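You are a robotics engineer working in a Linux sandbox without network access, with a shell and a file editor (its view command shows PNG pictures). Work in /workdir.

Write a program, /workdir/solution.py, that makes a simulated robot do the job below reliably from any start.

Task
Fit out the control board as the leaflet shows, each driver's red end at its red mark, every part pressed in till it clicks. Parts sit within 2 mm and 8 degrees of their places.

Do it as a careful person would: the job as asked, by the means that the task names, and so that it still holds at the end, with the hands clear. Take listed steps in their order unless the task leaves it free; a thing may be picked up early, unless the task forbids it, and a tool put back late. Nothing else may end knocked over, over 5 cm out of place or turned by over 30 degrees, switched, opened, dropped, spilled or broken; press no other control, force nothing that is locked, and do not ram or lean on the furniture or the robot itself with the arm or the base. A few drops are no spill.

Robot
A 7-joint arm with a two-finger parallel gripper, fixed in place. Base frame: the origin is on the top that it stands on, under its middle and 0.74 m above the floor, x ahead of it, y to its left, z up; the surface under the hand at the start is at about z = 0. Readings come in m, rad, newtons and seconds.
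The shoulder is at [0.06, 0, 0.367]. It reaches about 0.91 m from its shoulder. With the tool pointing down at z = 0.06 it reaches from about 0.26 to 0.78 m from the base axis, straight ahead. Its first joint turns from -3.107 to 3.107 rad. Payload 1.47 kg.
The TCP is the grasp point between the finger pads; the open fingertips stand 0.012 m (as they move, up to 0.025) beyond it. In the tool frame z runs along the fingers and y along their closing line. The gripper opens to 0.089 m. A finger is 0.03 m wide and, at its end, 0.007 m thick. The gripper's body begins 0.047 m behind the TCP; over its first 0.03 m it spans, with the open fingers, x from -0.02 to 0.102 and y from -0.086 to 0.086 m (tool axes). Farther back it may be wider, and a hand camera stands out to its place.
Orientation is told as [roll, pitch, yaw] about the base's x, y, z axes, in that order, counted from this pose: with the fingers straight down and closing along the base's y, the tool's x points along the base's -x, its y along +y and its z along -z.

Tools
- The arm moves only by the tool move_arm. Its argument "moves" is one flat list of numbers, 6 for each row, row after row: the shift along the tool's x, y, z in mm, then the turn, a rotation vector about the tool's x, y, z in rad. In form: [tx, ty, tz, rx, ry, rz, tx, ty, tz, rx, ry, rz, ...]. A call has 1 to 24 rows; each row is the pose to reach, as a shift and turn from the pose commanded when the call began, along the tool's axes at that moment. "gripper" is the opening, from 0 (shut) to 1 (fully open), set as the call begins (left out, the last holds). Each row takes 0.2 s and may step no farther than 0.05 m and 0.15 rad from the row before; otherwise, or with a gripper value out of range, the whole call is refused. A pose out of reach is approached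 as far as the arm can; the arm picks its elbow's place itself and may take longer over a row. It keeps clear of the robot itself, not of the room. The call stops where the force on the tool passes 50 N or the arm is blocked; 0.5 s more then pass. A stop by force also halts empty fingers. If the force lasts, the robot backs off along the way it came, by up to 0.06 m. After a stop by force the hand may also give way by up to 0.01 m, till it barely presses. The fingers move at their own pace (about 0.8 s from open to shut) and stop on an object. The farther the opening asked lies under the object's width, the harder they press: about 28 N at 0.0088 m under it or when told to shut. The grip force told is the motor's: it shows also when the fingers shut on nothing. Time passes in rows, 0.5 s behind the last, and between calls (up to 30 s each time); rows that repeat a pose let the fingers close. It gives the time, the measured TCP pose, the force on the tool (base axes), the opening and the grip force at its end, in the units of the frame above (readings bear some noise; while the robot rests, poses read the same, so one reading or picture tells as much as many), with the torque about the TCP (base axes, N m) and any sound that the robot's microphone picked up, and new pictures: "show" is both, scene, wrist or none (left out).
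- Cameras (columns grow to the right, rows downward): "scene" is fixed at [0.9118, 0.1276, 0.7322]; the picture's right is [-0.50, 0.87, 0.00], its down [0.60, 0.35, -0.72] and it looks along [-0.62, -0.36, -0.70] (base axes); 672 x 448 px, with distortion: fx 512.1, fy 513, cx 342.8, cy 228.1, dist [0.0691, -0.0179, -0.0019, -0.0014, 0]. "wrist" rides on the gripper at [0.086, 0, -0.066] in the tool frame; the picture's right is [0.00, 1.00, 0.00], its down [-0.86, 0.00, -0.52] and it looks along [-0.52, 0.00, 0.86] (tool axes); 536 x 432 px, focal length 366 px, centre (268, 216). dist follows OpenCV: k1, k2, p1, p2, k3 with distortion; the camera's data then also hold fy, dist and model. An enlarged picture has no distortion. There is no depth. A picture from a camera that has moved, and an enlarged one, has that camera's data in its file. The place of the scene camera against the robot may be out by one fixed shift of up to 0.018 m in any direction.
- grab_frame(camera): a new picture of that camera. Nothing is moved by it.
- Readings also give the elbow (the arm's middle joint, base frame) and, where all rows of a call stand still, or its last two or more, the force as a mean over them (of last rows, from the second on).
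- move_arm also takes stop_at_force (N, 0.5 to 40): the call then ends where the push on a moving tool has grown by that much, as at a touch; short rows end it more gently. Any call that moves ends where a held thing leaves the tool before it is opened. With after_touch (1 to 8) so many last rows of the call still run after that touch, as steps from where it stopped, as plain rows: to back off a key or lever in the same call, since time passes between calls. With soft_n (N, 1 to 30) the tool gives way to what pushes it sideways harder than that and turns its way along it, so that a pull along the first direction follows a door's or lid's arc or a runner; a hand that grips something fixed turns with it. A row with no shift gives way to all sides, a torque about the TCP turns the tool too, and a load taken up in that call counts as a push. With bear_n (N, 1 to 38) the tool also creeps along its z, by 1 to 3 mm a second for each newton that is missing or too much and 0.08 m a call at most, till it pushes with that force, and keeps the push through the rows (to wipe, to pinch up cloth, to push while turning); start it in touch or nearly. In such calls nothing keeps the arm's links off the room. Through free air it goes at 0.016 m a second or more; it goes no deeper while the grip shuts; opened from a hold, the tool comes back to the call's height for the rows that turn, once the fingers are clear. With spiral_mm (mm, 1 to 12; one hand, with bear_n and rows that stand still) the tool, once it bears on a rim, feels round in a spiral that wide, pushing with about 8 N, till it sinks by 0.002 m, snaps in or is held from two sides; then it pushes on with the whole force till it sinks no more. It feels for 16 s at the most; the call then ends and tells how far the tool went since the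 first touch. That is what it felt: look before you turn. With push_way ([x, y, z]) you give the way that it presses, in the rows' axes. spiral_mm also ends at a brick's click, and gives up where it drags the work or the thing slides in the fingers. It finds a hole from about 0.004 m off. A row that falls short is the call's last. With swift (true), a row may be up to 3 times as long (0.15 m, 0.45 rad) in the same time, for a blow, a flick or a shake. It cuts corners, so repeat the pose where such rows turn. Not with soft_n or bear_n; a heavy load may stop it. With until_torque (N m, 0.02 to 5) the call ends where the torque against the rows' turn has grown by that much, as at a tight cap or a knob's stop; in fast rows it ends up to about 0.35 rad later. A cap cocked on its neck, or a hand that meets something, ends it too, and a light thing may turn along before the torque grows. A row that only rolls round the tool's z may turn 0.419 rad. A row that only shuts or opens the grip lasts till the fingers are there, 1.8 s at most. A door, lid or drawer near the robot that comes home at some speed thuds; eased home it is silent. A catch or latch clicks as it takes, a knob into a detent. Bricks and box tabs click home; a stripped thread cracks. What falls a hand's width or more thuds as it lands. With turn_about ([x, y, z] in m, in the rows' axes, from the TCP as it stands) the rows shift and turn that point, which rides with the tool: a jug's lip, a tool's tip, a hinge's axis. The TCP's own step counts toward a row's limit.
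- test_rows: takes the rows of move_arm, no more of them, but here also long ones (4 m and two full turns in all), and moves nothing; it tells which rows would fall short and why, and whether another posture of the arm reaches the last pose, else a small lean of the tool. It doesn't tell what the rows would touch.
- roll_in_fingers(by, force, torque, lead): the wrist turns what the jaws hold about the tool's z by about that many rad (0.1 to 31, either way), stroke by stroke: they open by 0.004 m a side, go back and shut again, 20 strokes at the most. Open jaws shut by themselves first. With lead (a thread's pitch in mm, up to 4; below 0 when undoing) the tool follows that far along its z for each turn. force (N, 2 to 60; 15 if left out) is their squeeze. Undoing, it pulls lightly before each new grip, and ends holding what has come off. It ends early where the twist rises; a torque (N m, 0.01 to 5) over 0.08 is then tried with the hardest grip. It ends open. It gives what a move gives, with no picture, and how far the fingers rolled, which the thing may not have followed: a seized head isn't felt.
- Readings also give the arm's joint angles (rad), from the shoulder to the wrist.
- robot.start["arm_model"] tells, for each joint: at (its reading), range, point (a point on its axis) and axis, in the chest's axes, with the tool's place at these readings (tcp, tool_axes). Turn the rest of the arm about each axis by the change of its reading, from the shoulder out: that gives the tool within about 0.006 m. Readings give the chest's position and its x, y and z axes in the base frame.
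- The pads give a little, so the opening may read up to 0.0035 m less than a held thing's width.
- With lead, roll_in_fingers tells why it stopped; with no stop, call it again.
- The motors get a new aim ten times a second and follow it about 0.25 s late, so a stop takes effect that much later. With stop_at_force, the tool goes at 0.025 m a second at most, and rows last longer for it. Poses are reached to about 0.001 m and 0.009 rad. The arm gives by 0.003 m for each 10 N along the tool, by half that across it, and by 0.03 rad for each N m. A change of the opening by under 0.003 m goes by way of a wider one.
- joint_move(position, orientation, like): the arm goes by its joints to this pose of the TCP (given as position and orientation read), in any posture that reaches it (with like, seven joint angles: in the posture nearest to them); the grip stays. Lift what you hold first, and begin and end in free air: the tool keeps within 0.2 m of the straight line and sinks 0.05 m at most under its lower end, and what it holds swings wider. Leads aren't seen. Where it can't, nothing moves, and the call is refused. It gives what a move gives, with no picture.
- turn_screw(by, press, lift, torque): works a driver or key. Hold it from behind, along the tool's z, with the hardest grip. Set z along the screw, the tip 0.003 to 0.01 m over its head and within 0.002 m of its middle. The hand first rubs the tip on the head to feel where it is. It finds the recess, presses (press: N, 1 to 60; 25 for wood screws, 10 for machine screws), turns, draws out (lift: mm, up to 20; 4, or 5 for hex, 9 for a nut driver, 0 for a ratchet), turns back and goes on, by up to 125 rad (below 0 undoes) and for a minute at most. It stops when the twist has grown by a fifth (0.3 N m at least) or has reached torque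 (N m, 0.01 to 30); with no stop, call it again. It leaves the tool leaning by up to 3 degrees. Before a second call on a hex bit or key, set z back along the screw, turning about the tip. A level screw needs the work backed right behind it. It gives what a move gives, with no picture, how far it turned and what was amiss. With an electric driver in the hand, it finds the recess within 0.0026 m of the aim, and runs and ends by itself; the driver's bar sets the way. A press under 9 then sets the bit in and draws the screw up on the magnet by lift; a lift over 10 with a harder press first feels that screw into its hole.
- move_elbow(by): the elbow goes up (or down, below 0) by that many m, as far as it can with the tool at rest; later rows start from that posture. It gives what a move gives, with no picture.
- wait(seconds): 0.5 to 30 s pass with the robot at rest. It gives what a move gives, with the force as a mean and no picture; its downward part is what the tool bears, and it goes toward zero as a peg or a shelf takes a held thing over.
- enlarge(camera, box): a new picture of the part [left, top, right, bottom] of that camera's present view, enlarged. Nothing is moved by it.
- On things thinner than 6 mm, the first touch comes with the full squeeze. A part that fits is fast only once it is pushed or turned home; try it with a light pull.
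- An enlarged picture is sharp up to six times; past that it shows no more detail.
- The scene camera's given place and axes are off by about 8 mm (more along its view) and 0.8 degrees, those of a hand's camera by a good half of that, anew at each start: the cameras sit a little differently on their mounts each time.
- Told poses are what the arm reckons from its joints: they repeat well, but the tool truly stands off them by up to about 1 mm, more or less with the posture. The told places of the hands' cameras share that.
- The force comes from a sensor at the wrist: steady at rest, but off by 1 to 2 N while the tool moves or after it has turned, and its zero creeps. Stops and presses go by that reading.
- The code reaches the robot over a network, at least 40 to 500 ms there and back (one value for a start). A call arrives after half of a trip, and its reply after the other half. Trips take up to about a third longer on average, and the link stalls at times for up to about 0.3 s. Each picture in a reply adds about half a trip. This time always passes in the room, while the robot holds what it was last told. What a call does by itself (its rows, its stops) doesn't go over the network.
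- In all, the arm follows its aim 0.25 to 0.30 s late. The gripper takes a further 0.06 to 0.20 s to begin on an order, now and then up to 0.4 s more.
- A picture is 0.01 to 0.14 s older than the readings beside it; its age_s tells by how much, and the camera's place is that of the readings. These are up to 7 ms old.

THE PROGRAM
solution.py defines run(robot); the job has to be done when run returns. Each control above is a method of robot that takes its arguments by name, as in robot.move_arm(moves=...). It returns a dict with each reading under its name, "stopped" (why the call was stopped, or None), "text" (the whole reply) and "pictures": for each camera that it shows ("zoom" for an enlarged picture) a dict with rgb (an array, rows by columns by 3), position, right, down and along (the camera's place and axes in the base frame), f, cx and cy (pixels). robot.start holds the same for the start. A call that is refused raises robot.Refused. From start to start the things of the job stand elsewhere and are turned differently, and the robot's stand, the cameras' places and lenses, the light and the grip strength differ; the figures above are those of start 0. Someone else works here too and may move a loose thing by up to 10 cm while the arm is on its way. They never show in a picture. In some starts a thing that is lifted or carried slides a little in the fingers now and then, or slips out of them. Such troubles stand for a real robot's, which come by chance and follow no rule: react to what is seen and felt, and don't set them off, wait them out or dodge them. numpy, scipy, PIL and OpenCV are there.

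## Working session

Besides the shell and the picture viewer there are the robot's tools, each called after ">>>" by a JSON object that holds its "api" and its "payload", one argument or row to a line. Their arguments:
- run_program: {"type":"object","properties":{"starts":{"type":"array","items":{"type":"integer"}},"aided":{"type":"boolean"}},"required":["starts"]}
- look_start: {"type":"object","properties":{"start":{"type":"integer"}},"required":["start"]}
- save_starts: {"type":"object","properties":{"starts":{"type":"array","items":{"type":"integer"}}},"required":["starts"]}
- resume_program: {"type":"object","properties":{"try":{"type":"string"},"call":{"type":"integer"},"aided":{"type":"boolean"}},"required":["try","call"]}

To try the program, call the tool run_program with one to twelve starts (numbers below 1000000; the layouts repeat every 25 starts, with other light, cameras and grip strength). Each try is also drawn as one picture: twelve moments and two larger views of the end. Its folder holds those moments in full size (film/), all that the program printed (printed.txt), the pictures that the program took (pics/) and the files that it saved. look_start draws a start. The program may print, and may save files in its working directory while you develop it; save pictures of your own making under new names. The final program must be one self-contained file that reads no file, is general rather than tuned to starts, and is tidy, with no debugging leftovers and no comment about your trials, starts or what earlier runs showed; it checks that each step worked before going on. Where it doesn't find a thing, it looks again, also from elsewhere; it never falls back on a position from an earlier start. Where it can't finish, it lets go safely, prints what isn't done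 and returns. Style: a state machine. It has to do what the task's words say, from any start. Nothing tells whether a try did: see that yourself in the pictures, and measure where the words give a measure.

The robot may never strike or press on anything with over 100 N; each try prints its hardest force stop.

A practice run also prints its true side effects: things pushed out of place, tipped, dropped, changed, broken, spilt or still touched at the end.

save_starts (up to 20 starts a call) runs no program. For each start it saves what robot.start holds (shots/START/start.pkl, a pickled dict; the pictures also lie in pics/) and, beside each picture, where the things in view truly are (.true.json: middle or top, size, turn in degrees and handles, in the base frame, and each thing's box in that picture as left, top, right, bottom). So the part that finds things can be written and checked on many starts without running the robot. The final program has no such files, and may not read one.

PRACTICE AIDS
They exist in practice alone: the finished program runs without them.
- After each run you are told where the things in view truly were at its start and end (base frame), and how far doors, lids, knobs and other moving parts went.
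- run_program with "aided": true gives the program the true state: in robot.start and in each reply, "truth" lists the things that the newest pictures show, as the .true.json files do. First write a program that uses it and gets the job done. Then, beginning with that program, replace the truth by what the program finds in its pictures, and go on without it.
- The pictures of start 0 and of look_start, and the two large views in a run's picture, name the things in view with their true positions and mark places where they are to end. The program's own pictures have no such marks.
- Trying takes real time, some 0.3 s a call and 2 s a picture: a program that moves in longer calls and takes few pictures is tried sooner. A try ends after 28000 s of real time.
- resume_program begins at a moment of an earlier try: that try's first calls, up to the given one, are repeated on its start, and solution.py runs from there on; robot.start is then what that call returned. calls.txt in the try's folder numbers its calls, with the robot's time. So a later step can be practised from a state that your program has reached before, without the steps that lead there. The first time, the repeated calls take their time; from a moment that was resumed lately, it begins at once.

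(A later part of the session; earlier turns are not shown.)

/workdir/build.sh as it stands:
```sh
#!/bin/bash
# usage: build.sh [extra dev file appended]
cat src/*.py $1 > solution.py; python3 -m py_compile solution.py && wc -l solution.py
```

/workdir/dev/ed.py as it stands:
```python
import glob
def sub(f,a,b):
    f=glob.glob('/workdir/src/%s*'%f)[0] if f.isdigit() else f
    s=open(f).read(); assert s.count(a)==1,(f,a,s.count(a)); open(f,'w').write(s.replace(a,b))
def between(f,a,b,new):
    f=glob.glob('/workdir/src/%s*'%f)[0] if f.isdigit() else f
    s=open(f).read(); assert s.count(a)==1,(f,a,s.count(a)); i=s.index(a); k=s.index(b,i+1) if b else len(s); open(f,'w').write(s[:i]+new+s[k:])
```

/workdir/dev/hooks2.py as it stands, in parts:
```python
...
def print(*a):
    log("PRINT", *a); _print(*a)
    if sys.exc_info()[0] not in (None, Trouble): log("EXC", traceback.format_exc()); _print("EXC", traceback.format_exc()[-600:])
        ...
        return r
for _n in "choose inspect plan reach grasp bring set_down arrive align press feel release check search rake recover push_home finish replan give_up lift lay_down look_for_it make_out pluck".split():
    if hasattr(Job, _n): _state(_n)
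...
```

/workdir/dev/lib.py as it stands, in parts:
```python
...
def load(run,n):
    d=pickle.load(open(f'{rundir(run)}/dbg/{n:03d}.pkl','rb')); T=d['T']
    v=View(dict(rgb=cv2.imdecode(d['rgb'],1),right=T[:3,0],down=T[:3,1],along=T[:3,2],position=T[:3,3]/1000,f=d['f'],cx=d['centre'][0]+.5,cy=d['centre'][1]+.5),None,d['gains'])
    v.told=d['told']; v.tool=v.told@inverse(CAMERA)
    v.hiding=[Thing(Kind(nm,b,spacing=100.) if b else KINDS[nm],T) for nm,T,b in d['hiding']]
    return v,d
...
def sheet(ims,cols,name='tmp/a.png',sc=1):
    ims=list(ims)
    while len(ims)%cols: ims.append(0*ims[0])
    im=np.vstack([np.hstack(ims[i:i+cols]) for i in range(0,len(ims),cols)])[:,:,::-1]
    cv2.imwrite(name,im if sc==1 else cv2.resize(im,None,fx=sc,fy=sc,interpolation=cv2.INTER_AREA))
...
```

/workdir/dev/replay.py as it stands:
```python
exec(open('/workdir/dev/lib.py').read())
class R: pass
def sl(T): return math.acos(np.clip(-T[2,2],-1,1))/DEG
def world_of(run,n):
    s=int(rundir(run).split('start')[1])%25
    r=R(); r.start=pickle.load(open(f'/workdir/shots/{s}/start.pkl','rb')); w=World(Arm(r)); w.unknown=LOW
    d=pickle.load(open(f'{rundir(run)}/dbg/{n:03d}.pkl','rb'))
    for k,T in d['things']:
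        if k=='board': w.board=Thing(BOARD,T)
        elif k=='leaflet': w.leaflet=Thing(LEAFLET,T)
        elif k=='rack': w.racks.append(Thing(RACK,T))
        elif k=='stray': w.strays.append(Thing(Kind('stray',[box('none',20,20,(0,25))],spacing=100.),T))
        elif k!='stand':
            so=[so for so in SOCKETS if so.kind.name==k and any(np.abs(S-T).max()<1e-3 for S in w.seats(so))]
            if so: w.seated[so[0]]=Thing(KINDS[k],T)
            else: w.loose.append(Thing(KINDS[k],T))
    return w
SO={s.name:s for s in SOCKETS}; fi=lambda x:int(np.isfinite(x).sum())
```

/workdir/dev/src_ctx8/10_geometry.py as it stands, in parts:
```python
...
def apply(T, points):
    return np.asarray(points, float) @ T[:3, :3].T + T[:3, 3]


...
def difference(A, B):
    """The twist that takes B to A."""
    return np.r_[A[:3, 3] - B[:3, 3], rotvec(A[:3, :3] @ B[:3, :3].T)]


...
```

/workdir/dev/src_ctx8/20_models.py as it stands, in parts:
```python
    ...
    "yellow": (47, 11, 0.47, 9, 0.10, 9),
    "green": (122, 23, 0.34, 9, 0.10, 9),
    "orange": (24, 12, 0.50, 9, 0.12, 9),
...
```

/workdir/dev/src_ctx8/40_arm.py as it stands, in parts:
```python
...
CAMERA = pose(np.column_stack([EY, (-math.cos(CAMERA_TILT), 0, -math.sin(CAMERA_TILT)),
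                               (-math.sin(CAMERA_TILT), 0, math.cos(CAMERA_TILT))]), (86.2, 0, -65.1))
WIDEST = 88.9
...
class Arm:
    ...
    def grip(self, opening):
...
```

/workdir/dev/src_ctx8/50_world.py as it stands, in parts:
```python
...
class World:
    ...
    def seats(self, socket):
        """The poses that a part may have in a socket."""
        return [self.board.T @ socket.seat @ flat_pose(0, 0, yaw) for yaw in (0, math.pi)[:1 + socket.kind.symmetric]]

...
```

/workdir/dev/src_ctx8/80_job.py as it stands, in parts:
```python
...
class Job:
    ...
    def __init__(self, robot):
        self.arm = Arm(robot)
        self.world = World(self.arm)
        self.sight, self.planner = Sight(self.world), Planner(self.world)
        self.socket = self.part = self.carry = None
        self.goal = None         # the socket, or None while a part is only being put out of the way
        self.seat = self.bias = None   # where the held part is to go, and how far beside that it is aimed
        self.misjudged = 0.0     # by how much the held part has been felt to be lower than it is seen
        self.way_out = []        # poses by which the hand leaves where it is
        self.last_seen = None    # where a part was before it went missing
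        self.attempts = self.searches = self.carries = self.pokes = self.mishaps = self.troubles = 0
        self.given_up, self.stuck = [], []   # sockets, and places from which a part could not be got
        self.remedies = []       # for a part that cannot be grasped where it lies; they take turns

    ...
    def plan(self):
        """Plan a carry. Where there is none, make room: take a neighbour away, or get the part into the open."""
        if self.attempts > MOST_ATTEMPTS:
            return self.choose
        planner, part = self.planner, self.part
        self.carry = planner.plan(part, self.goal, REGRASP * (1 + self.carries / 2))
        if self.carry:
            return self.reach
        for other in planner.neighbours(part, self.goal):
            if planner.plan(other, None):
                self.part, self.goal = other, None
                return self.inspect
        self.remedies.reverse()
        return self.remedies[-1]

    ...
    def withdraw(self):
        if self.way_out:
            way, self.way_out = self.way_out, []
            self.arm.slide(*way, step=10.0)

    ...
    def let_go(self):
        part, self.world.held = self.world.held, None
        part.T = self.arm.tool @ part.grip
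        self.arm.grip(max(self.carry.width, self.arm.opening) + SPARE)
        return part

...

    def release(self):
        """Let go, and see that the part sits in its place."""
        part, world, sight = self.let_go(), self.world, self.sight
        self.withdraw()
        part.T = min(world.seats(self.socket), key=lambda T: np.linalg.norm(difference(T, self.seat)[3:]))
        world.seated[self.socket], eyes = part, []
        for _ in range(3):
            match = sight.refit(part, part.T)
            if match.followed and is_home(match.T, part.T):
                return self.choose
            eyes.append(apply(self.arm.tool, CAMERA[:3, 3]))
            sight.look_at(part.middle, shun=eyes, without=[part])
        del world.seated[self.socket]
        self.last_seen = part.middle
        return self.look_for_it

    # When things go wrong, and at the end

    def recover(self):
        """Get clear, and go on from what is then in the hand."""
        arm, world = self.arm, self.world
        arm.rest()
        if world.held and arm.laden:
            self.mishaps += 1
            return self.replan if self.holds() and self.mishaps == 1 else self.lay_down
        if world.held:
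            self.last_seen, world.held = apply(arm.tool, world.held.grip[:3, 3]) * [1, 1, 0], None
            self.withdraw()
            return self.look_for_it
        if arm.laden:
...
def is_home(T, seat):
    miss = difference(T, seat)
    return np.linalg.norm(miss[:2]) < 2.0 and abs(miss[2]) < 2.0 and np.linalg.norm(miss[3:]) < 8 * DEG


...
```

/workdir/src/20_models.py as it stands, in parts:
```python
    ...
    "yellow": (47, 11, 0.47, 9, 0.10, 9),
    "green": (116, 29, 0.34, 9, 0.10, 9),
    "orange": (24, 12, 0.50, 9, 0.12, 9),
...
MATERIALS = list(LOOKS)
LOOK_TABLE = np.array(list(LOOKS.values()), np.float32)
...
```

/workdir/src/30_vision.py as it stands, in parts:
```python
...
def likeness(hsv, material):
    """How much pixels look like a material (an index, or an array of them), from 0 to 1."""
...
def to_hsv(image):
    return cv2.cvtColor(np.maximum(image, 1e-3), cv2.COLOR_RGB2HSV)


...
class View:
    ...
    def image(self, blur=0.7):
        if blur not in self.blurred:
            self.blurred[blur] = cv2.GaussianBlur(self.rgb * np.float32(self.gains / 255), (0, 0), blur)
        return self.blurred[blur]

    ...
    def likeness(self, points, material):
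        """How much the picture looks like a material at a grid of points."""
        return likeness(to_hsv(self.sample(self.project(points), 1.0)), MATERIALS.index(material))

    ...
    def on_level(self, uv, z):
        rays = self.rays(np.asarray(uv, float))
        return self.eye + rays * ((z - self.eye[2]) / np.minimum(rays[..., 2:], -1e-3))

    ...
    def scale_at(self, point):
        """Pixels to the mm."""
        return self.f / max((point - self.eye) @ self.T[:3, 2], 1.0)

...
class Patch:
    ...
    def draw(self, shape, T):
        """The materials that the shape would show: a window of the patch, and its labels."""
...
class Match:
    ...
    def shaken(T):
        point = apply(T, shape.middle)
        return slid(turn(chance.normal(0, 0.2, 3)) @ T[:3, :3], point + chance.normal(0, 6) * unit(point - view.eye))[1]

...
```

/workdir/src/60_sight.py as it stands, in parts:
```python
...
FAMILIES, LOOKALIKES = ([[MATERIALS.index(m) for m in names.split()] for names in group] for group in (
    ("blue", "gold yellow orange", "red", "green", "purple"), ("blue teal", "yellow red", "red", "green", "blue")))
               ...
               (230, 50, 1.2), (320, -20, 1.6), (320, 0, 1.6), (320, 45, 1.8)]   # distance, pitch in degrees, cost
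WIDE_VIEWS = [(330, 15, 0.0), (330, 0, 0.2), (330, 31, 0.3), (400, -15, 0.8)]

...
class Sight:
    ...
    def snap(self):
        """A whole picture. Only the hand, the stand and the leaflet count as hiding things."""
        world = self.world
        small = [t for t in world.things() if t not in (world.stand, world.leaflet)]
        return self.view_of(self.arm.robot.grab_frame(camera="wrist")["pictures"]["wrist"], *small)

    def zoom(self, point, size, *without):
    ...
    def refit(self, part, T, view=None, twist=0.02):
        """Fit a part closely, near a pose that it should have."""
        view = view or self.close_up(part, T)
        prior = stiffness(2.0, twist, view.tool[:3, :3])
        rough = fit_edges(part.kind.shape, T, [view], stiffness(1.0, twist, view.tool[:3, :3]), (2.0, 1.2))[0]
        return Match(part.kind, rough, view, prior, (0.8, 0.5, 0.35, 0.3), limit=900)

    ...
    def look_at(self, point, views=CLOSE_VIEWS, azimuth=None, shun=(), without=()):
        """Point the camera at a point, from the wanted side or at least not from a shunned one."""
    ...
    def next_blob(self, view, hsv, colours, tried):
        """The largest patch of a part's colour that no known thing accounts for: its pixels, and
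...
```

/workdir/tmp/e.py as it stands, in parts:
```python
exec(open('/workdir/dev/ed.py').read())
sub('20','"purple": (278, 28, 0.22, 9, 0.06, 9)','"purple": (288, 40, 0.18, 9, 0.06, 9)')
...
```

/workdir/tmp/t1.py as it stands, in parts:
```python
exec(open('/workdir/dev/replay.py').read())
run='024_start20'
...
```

View /workdir/tmp/b.png

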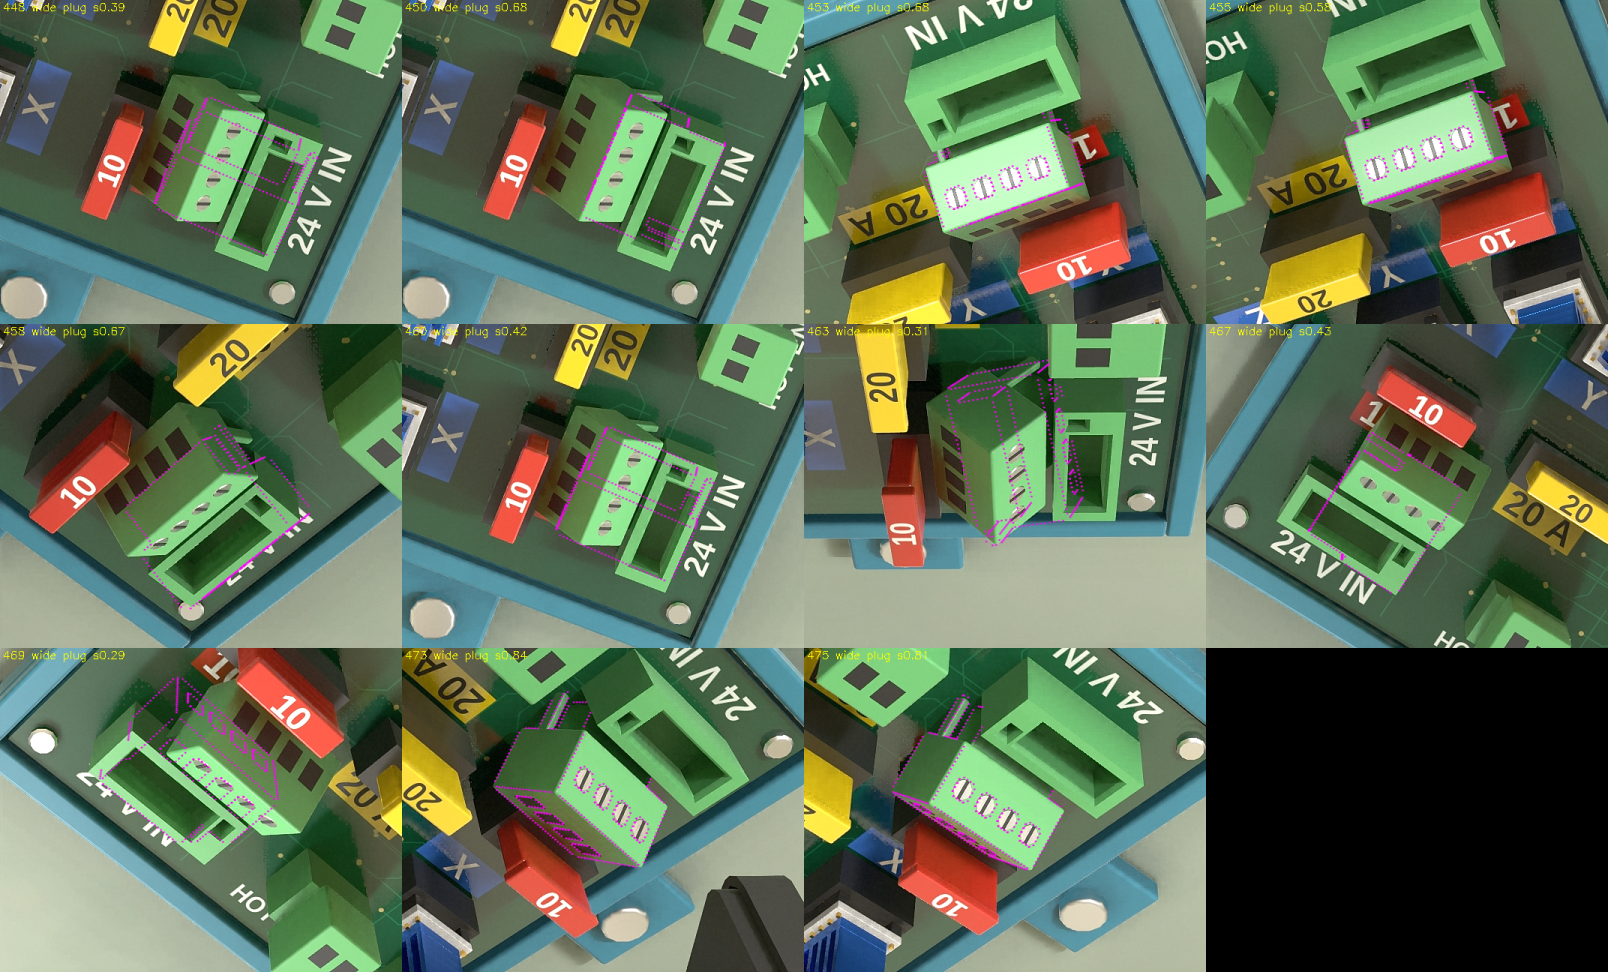

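```bash
cd /workdir && export OMP_NUM_THREADS=1 OPENBLAS_NUM_THREADS=1 && cp dev/src_ctx8/{20_models,30_vision,60_sight}.py src/ && cat > tmp/t2.py <<'E'
exec(open('/workdir/dev/replay.py').read())
import random
# green blobs in whole pictures, old hue range against new
fs=[f.replace('.jpg','').rsplit('_',1)[0] for f in glob.glob('runs/02[1234]_start*/dbg/*_scan.jpg')]; random.seed(2); random.shuffle(fs)
G=MATERIALS.index('green'); tot=np.zeros(2); ims=[]
for f in fs[:300]:
    run,n=f.split('/')[1],int(f.split('/')[-1]); v,d=load(run,n); w=world_of(run,n); S=Sight(w)
    hsv=to_hsv(v.image(0.8)); vivid=hsv[...,1]*hsv[...,2]>0.06; out=[]
    for h in ((122,23),(116,29)):
        LOOK_TABLE[G,:2]=h
        colours=[vivid&(np.max([likeness(hsv,m) for m in fam],axis=0)>0.5)&(G in fam) for fam in FAMILIES]; tried=np.zeros(hsv.shape[:2],bool); o=[]
        while b:=S.next_blob(v,hsv,colours,tried):
            px=b[0]; tried[px[:,1],px[:,0]]=True; c=v.on_level(px.mean(0),12); o.append((c.round().tolist(),round(len(px)/v.scale_at(c)**2)))
        out.append(o)
    tot+=[len(o) for o in out]
    if len(out[0])!=len(out[1]):
        print(run,n,out); im=draw(v,[],text=f'{run} {n}'); im[tried[:432,:536]]=(255,0,255); ims.append(im)
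print(tot)
if ims: sheet(ims[:12],4,sc=.7)
E
timeout 550 python3 tmp/t2.py
```

```text
021_start16 20 [[], [([673.0, 191.0, 12.0], 23)]]
[35. 36.]
```

```bash
cd /workdir && export OMP_NUM_THREADS=1 OPENBLAS_NUM_THREADS=1 && python3 - <<'E'
exec(open('/workdir/dev/ed.py').read())
sub('20','"green": (122, 23, 0.34, 9, 0.10, 9),','"green": (116, 29, 0.34, 9, 0.10, 9),')
sub('60','''WIDE_VIEWS = [''','''SIDE_VIEWS = [(190, -15, 0.0), (250, -15, 0.4), (190, 0, 0.8), (320, -20, 1.2), (250, 15, 2.0)]
WIDE_VIEWS = [''')
between('80','''    def release(self):''','''    # When things go wrong''','''    def release(self):
        part = self.let_go()
        self.withdraw()
        part.T = min(self.world.seats(self.socket), key=lambda T: np.linalg.norm(difference(T, self.seat)[3:]))
        self.world.seated[self.socket] = part
        return self.verify(self.socket)

    def verify(self, socket):
        """See that a socket's part sits in its place; else it counts as loose again."""
        world, sight, eyes = self.world, self.sight, []
        part = world.seated[socket]
        for _ in range(3):
            match = sight.refit(part, part.T)
            if match.followed and is_home(match.T, part.T):
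                return self.choose
            eyes.append(apply(self.arm.tool, CAMERA[:3, 3]))
            sight.look_at(part.middle, SIDE_VIEWS, shun=eyes, without=[part])
        del world.seated[socket]
        self.last_seen = part.middle
        return self.look_for_it

    def review(self):
        """Look at a fitted part that the fingers may have raised while they worked at another."""
        socket = self.shaken.pop()
        part = self.world.seated[socket]
        self.arm.grip(WIDEST)
        return self.verify(socket) if self.sight.look_at(part.middle, SIDE_VIEWS, without=[part]) else self.choose

''')
sub('80','''        world = self.world
        socket = next(''','''        world = self.world
        if self.shaken:
            return self.review
        socket = next(''')
sub('80','''        self.remedies = []       #''','''        self.shaken = []         # sockets whose parts are to be looked at again
        self.remedies = []       #''')
sub('80','''        self.remedies.reverse()
''','''        self.shaken = [s for s, other in self.world.seated.items() if np.linalg.norm(other.middle - part.middle) < 35]
        self.remedies.reverse()
''')
sub('dev/hooks2.py','make_out pluck"','make_out pluck review"')
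E
./build.sh "dev/hooks.py dev/hooks2.py" && time timeout 300 python3 dev/plantest.py 10 2>&1 | tail -20; cat dev/lg.sh
```

```text
2461 solution.py
[('axis driver', 10448), ('extruder driver', 10448), ('red fuse', 8912), ('yellow fuse', 8912), ('narrow plug', 9408), ('wide plug', 9408), ('relay', 9408), ('stick', 8824)] 3.9
10 14s B r493 Z: w14 15>15 | 20 A: w19 4>4@z17 w19 64>23 | 10 A: w19 4>4@z17 w19 72>15 | FAN: w13 15>15 | RELAY: w13 53>38@z6 w13 0>0
#!/bin/bash
# lg.sh RUN[_startS] [t0 t1]
for d in $(ls -d /workdir/runs/$1 /workdir/runs/$1_start* 2>/dev/null); do f=$d/log.txt; echo "#### $(basename $d)"
if [ -n "$3" ]; then grep -v "footprints\|boardfit\|leaffit" $f | awk -v a=$2 -v b=$3 '$1>=a && $1<=b' | cut -c1-170
else grep "SEATED\|PLUCK\|DEV DROP\|PRINT\|GIVE_UP\|SEARCH\|RECOVER\|REPLAN\|RAKE\|LAY_DOWN\|LOOK_FOR\|MAKE_OUT\|FEEL\|PUSH\|None\|BAD\|calib\|thud\|EXC" $f | grep -v "${SKIP:-zzzz}" | cut -c1-150; fi; done
real	0m19.352s
user	0m18.429s
sys	0m0.911s
```

>>> {"api": "run_program", "payload": {
  "starts": [35,48,43,47,42,26]
}}

```text
start 35: the program ran to its end; ended at 871 s after 635 calls; force stops 0; side effects: none; picture: runs/025_start35/film.png
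truly, at the start (base frame, m): extruder driver middle [0.251, -0.044, 0.02], turned 112.0 degrees; axis driver middle [0.484, 0.08, 0.012], turned 177.0 degrees; extruder driver middle [0.49, 0.18, 0.012], turned -130.0 degrees; axis driver middle [0.457, 0.143, 0.012], turned 56.0 degrees; firmware stick middle [0.443, 0.037, 0.027], turned -45.0 degrees; narrow terminal plug middle [0.755, -0.347, 0.01], turned -124.0 degrees; wide terminal plug middle [0.666, -0.159, 0.01], turned 34.0 degrees; narrow terminal plug middle [0.431, -0.394, 0.01], turned 33.0 degrees; blade fuse middle [0.397, -0.161, 0.002], turned 133.0 degrees; bed relay middle [0.558, -0.056, 0.015], turned 116.0 degrees; blade fuse middle [0.644, -0.115, 0.002], turned 137.0 degrees; module rack middle [0.251, -0.044, 0.008], turned -68.0 degrees
truly, at the end (base frame, m): axis driver middle [0.542, -0.122, 0.025], turned -45.0 degrees; extruder driver middle [0.563, -0.143, 0.025], turned -45.0 degrees; axis driver middle [0.501, -0.081, 0.025], turned -45.0 degrees; extruder driver middle [0.583, -0.163, 0.025], turned -45.0 degrees; axis driver middle [0.522, -0.102, 0.025], turned -45.0 degrees; firmware stick middle [0.558, -0.19, 0.036], turned -45.0 degrees; narrow terminal plug middle [0.51, -0.179, 0.024], turned -45.0 degrees; wide terminal plug middle [0.459, -0.128, 0.024], turned -45.0 degrees; narrow terminal plug middle [0.486, -0.156, 0.024], turned -45.0 degrees; blade fuse middle [0.502, -0.129, 0.024], turned 135.0 degrees; bed relay middle [0.537, -0.205, 0.025], turned -45.0 degrees; blade fuse middle [0.478, -0.105, 0.024], turned 135.0 degrees; control board leaflet middle [0.752, -0.015, 0.133], turned -36.0 degrees; module rack middle [0.668, -0.343, 0.008], turned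 -45.0 degrees; module rack middle [0.739, -0.258, 0.008], turned -45.0 degrees
Trouble: the arm did not get through (the held thing left the tool; the commanded pose is now the measured one).
All parts are fitted.

start 48: the program ran to its end; ended at 1033 s after 716 calls; force stops 0; side effects: none; picture: runs/025_start48/film.png
truly, at the start (base frame, m): axis driver middle [0.181, -0.146, 0.012], turned 70.0 degrees; extruder driver middle [0.056, -0.321, 0.012], turned 33.0 degrees; axis driver middle [0.27, -0.348, 0.012], turned 174.0 degrees; extruder driver middle [0.375, -0.139, 0.012], turned -78.0 degrees; axis driver middle [0.321, -0.267, 0.012], turned 32.0 degrees; firmware stick middle [0.245, -0.272, 0.027], turned -86.0 degrees; narrow terminal plug middle [0.274, -0.426, 0.01], turned -135.0 degrees; wide terminal plug middle [0.291, -0.479, 0.01], turned 111.0 degrees; narrow terminal plug middle [0.329, -0.568, 0.01], turned -56.0 degrees; blade fuse middle [0.25, -0.539, 0.002], turned -121.0 degrees; bed relay middle [0.321, -0.432, 0.012], turned 168.0 degrees; blade fuse middle [-0.054, -0.685, 0.002], turned -97.0 degrees; module rack middle [0.241, -0.22, 0.008], turned -86.0 degrees; module rack middle [0.13, -0.175, 0.008], turned -90.0 degrees; module rack middle [0.13, -0.665, 0.008], turned -90.0 degrees; module rack middle [0.24, -0.655, 0.008], turned -90.0 degrees
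truly, at the end (base frame, m): axis driver middle [0.197, -0.42, 0.025], turned -90.0 degrees; extruder driver middle [0.197, -0.449, 0.025], turned -90.0 degrees; axis driver middle [0.197, -0.362, 0.025], turned -89.0 degrees; extruder driver middle [0.197, -0.478, 0.025], turned -90.0 degrees; axis driver middle [0.197, -0.391, 0.025], turned -90.0 degrees; firmware stick middle [0.16, -0.478, 0.036], turned 90.0 degrees; narrow terminal plug middle [0.133, -0.404, 0.024], turned -90.0 degrees; wide terminal plug middle [0.134, -0.365, 0.024], turned -90.0 degrees; narrow terminal plug middle [0.133, -0.437, 0.024], turned -90.0 degrees; blade fuse middle [0.164, -0.397, 0.024], turned -90.0 degrees; bed relay middle [0.135, -0.475, 0.025], turned -90.0 degrees; blade fuse middle [0.164, -0.363, 0.024], turned 90.0 degrees; control board leaflet middle [0.464, -0.412, 0.133], turned -88.0 degrees; module rack middle [0.24, -0.655, 0.008], turned -90.0 degrees; module rack middle [0.13, -0.665, 0.008], turned -90.0 degrees
Trouble: the part has slipped out of the fingers.
Trouble: the arm did not get through (the held thing left the tool; the commanded pose is now the measured one).
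All parts are fitted.

start 43: the program ran to its end; ended at 1026 s after 712 calls; force stops 0; side effects: none; picture: runs/025_start43/film.png
truly, at the start (base frame, m): axis driver middle [0.309, 0.24, 0.012], turned 98.0 degrees; extruder driver middle [0.239, -0.022, 0.012], turned 56.0 degrees; axis driver middle [0.322, 0.079, 0.012], turned -45.0 degrees; extruder driver middle [0.201, 0.285, 0.012], turned 151.0 degrees; axis driver middle [0.285, 0.161, 0.012], turned -151.0 degrees; firmware stick middle [0.424, 0.107, 0.027], turned -46.0 degrees; narrow terminal plug middle [0.546, 0.0, 0.01], turned -117.0 degrees; wide terminal plug middle [0.772, -0.227, 0.01], turned 25.0 degrees; narrow terminal plug middle [0.499, -0.148, 0.01], turned -27.0 degrees; blade fuse middle [0.545, -0.081, 0.002], turned 131.0 degrees; bed relay middle [0.499, 0.044, 0.012], turned 40.0 degrees; blade fuse middle [0.638, -0.068, 0.002], turned -143.0 degrees; hand wheel middle [0.184, 0.403, 0.016], turned -5.0 degrees; double gear middle [0.103, 0.35, 0.012], turned -45.0 degrees; module rack middle [0.388, 0.145, 0.008], turned -46.0 degrees; thumb nut middle [0.12, 0.453, 0.007], turned -45.0 degrees
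truly, at the end (base frame, m): axis driver middle [0.436, -0.016, 0.025], turned -45.0 degrees; extruder driver middle [0.457, -0.037, 0.025], turned -45.0 degrees; axis driver middle [0.395, 0.025, 0.025], turned -45.0 degrees; extruder driver middle [0.477, -0.057, 0.025], turned -45.0 degrees; axis driver middle [0.417, 0.006, 0.026], turned -44.0 degrees; firmware stick middle [0.451, -0.083, 0.036], turned 135.0 degrees; narrow terminal plug middle [0.403, -0.073, 0.024], turned -45.0 degrees; wide terminal plug middle [0.352, -0.022, 0.024], turned -45.0 degrees; narrow terminal plug middle [0.38, -0.05, 0.024], turned -44.0 degrees; blade fuse middle [0.396, -0.023, 0.024], turned -45.0 degrees; bed relay middle [0.431, -0.099, 0.025], turned -44.0 degrees; blade fuse middle [0.372, 0.001, 0.024], turned -45.0 degrees; control board leaflet middle [0.663, 0.114, 0.133], turned -44.0 degrees; module rack middle [0.633, -0.152, 0.008], turned -45.0 degrees; module rack middle [0.562, -0.237, 0.008], turned -45.0 degrees; module rack middle [0.388, 0.145, 0.008], turned -46.0 degrees
Trouble: the arm did not get through (the held thing left the tool; the commanded pose is now the measured one).
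Trouble: the arm did not get through (the held thing left the tool; the commanded pose is now the measured one).
All parts are fitted.

start 47: the program ran to its end; ended at 839 s after 531 calls; force stops 0; side effects: none; picture: runs/025_start47/film.png
truly, at the start (base frame, m): axis driver middle [0.321, -0.097, 0.012], turned 107.0 degrees; extruder driver middle [0.279, -0.037, 0.012], turned -62.0 degrees; axis driver middle [0.514, -0.003, 0.012], turned -158.0 degrees; extruder driver middle [0.497, 0.162, 0.012], turned -88.0 degrees; axis driver middle [0.51, 0.114, 0.012], turned 139.0 degrees; firmware stick middle [0.467, 0.04, 0.027], turned -44.0 degrees; narrow terminal plug middle [0.59, -0.209, 0.018], turned -164.0 degrees; wide terminal plug middle [0.466, -0.278, 0.01], turned 12.0 degrees; narrow terminal plug middle [0.593, -0.371, 0.01], turned 141.0 degrees; blade fuse middle [0.675, -0.152, 0.002], turned 29.0 degrees; bed relay middle [0.546, -0.039, 0.012], turned -35.0 degrees; blade fuse middle [0.614, -0.086, 0.002], turned 96.0 degrees; module rack middle [0.43, 0.076, 0.008], turned -44.0 degrees; control board leaflet middle [0.774, 0.028, 0.133], turned -44.0 degrees; module rack middle [0.322, 0.004, 0.008], turned -45.0 degrees; module rack middle [0.739, -0.258, 0.008], turned -45.0 degrees
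truly, at the end (base frame, m): axis driver middle [0.522, -0.102, 0.025], turned -45.0 degrees; extruder driver middle [0.563, -0.143, 0.025], turned -45.0 degrees; axis driver middle [0.501, -0.081, 0.025], turned -45.0 degrees; extruder driver middle [0.583, -0.163, 0.025], turned -45.0 degrees; axis driver middle [0.542, -0.122, 0.025], turned -45.0 degrees; firmware stick middle [0.557, -0.19, 0.036], turned 135.0 degrees; narrow terminal plug middle [0.486, -0.156, 0.024], turned -44.0 degrees; wide terminal plug middle [0.459, -0.128, 0.024], turned -45.0 degrees; narrow terminal plug middle [0.509, -0.179, 0.024], turned -45.0 degrees; blade fuse middle [0.502, -0.129, 0.024], turned -45.0 degrees; bed relay middle [0.537, -0.205, 0.025], turned -45.0 degrees; blade fuse middle [0.478, -0.105, 0.024], turned -45.0 degrees; module rack middle [0.668, -0.343, 0.008], turned -45.0 degrees; control board leaflet middle [0.774, 0.028, 0.133], turned -44.0 degrees; module rack middle [0.739, -0.258, 0.008], turned -45.0 degrees
All parts are fitted.

start 42: the program ran to its end; ended at 976 s after 573 calls; force stops 0; side effects: none; picture: runs/025_start42/film.png
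truly, at the start (base frame, m): axis driver middle [0.285, 0.0, 0.012], turned 100.0 degrees; extruder driver middle [0.4, -0.17, 0.012], turned 123.0 degrees; axis driver middle [0.424, -0.271, 0.012], turned -174.0 degrees; extruder driver middle [0.23, 0.003, 0.012], turned 108.0 degrees; axis driver middle [0.381, -0.058, 0.012], turned 164.0 degrees; firmware stick middle [0.34, -0.187, 0.027], turned -90.0 degrees; narrow terminal plug middle [0.285, -0.567, 0.01], turned 72.0 degrees; wide terminal plug middle [0.175, -0.428, 0.01], turned 146.0 degrees; narrow terminal plug middle [0.148, -0.695, 0.01], turned 65.0 degrees; blade fuse middle [0.406, -0.408, 0.002], turned 73.0 degrees; bed relay middle [0.164, -0.495, 0.012], turned -149.0 degrees; blade fuse middle [0.399, -0.45, 0.002], turned -91.0 degrees; module rack middle [0.23, -0.615, 0.008], turned -90.0 degrees
truly, at the end (base frame, m): axis driver middle [0.297, -0.37, 0.025], turned -90.0 degrees; extruder driver middle [0.297, -0.399, 0.025], turned -90.0 degrees; axis driver middle [0.297, -0.312, 0.025], turned -90.0 degrees; extruder driver middle [0.297, -0.428, 0.025], turned -90.0 degrees; axis driver middle [0.297, -0.341, 0.025], turned -90.0 degrees; firmware stick middle [0.26, -0.428, 0.036], turned -90.0 degrees; narrow terminal plug middle [0.234, -0.354, 0.024], turned -89.0 degrees; wide terminal plug middle [0.234, -0.315, 0.024], turned -90.0 degrees; narrow terminal plug middle [0.233, -0.387, 0.024], turned -90.0 degrees; blade fuse middle [0.264, -0.346, 0.025], turned -90.0 degrees; bed relay middle [0.235, -0.425, 0.025], turned -90.0 degrees; blade fuse middle [0.264, -0.312, 0.025], turned -90.0 degrees; module rack middle [0.23, -0.615, 0.008], turned -90.0 degrees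; module rack middle [0.34, -0.605, 0.008], turned -90.0 degrees; control board leaflet middle [0.571, -0.483, 0.133], turned -88.0 degrees
All parts are fitted.

start 26: the program ran to its end; ended at 807 s after 544 calls; force stops 0; side effects: none; picture: runs/025_start26/film.png
truly, at the start (base frame, m): axis driver middle [0.116, 0.39, 0.012], turned 113.0 degrees; extruder driver middle [0.161, 0.275, 0.012], turned -88.0 degrees; axis driver middle [0.347, 0.219, 0.012], turned -26.0 degrees; extruder driver middle [0.287, 0.325, 0.012], turned -148.0 degrees; axis driver middle [0.224, 0.296, 0.02], turned -46.0 degrees; firmware stick middle [0.26, 0.258, 0.027], turned -46.0 degrees; narrow terminal plug middle [0.294, -0.093, 0.01], turned -119.0 degrees; wide terminal plug middle [0.34, -0.067, 0.01], turned 80.0 degrees; narrow terminal plug middle [0.633, -0.072, 0.01], turned -16.0 degrees; blade fuse middle [0.648, -0.122, 0.002], turned -155.0 degrees; bed relay middle [0.449, 0.042, 0.012], turned -94.0 degrees; blade fuse middle [0.572, 0.058, 0.002], turned 65.0 degrees; module rack middle [0.527, -0.046, 0.008], turned -45.0 degrees; control board leaflet middle [0.477, 0.329, 0.133], turned -43.0 degrees; module rack middle [0.456, -0.131, 0.008], turned -45.0 degrees; module rack middle [0.224, 0.296, 0.008], turned -46.0 degrees
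truly, at the end (base frame, m): extruder driver middle [0.351, 0.069, 0.025], turned -45.0 degrees; extruder driver middle [0.371, 0.049, 0.025], turned -45.0 degrees; firmware stick middle [0.345, 0.022, 0.036], turned 135.0 degrees; narrow terminal plug middle [0.297, 0.033, 0.024], turned -45.0 degrees; bed relay middle [0.325, 0.007, 0.025], turned -45.0 degrees; module rack middle [0.527, -0.046, 0.008], turned -45.0 degrees; module rack middle [0.456, -0.131, 0.008], turned -45.0 degrees; control board leaflet middle [0.477, 0.329, 0.133], turned -43.0 degrees
All parts are fitted.
```

```bash
cd /workdir; SKIP="calib" dev/lg.sh 025_start43; ls runs/025_start43 runs/025_start43/film; grep -n "Y" runs/025_start43/log.txt | head -20
```

```text
#### 025_start43
  242 SEATED X pokes 0 carries 1 [0.12 0.09 0.46 | 0.3 0.1 -0.0] True
  260 == REPLAN Y t198
  291 == FEEL Y t227
  317 == FEEL Y t252
  330 SEATED Y pokes 2 carries 1 [-0.47 -0.16 1.32 | -0.8 0.2 1.5] True
  366 SEATED Z pokes 0 carries 1 [0.07 0.10 0.16 | -0.1 -0.0 0.1] True
  427 SEATED E0 pokes 0 carries 1 [-0.05 -0.03 0.17 | -0.1 0.1 0.0] True
  468 SEATED E1 pokes 0 carries 1 [-0.02 0.15 0.12 | 0.1 -0.1 -0.2] True
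  557 SEATED 20 A pokes 0 carries 2 [0.39 0.03 -0.20 | -0.3 -0.3 -0.1] True
  578    ! t537 [536.4 105.4 129.5] F [-1.2  2.6  0.1] heard: thud stopped: the held thing left the tool; the commanded pose is now the measured one
  578 PRINT Trouble: the arm did not get through (the held thing left the tool; the commanded pose is now the measured one).
  578 == RECOVER 10 A t537
  579 == LOOK_FOR_IT 10 A t538
  612 PRINT Trouble: the arm did not get through (the held thing left the tool; the commanded pose is now the measured one).
  612 == RECOVER 10 A t573
  612 == LOOK_FOR_IT 10 A t574
  692 SEATED 10 A pokes 0 carries 4 [-0.49 0.09 -0.35 | 0.4 -0.4 -0.1] True
  708 == REPLAN HOT END t699
  739 SEATED HOT END pokes 0 carries 1 [0.11 -0.17 0.20 | 0.1 -0.1 0.5] True
  781 SEATED FAN pokes 0 carries 1 [-0.11 0.05 0.01 | 0.0 -0.0 0.1] True
  829 SEATED 24 V IN pokes 0 carries 1 [0.03 0.12 -0.01 | 0.1 -0.1 -0.3] True
  867 SEATED RELAY pokes 0 carries 1 [-0.02 -0.04 -0.36 | -0.2 0.0 0.5] True
  900 == FEEL USB t940
  913 == FEEL USB t954
  926 == FEEL USB t967
  937 == FEEL USB t979
  948 == FEEL USB t992
  972 SEATED USB pokes 5 carries 1 [-0.50 -1.47 0.54 | -2.1 1.2 0.5] True
  973 PRINT All parts are fitted.
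runs/025_start43:
calls.txt
dbg
film
film.png
log.txt
pics
printed.txt
solution.py

runs/025_start43/film:
00_0s.png
01_36s.png
02_74s.png
03_139s.png
04_191s.png
05_269s.png
06_335s.png
07_464s.png
08_637s.png
09_788s.png
10_924s.png
11_1026s.png
31:   89   #15 id STRAY wide plug mid [101.5 339.4   7.5] yaw 178 tilt 90 q 0.51 s 0.41 (free 0.49 0.41 low 4.7) rest d 469 19.6s
32:  103   #16 id STRAY axis driver mid [ 96.4 243.6  10. ] yaw 98 tilt 97 q 0.52 s 0.33 (free 0.51 0.32 low -5.9) rest d 439 14.0s
41:  147   #22 id STRAY relay mid [190.8 381.1  19.2] yaw 162 tilt 48 q 0.52 s 0.31 (free 0.52 0.31 low 4.5) FREE d 416 24.2s
42:  161   #23 id STRAY wide plug mid [120.7 344.4  19.5] yaw 145 tilt 130 q 0.51 s 0.47 (free 0.51 0.47 low 2.6) FREE d 448 14.4s
43:  167   #24 id STRAY axis driver mid [108.3 256.2  14.1] yaw -43 tilt 25 q 0.44 s 0.26 (free 0.44 0.26 low -0.9) FREE d 448 6.2s
44:  184   #25 id STRAY extruder driver mid [187.3 399.7 -12.7] yaw -27 tilt 66 q 0.44 s 0.53 (free 0.44 0.53 low -27.4) FREE d 447 16.8s
51:  199   #29 id STRAY axis driver mid [ 89.5 262.5   8.7] yaw 180 tilt 84 q 0.49 s 0.22 (free 0.49 0.22 low -4.3) FREE d 329 3.1s
89:  242 == INSPECT Y t175
94:  249 == REACH Y t180
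98:  259 == BRING Y t198
100:  260 == REPLAN Y t198
102:  261 == BRING Y t198
108:  275 == ALIGN Y t210
116:  283 == PRESS Y t216
121:  291 == FEEL Y t227
127:  298 == ALIGN Y t234
138:  312 == PRESS Y t245
142:  317 == FEEL Y t252
148:  325 == RELEASE Y t257
153:  330 SEATED Y pokes 2 carries 1 [-0.47 -0.16 1.32 | -0.8 0.2 1.5] True
```

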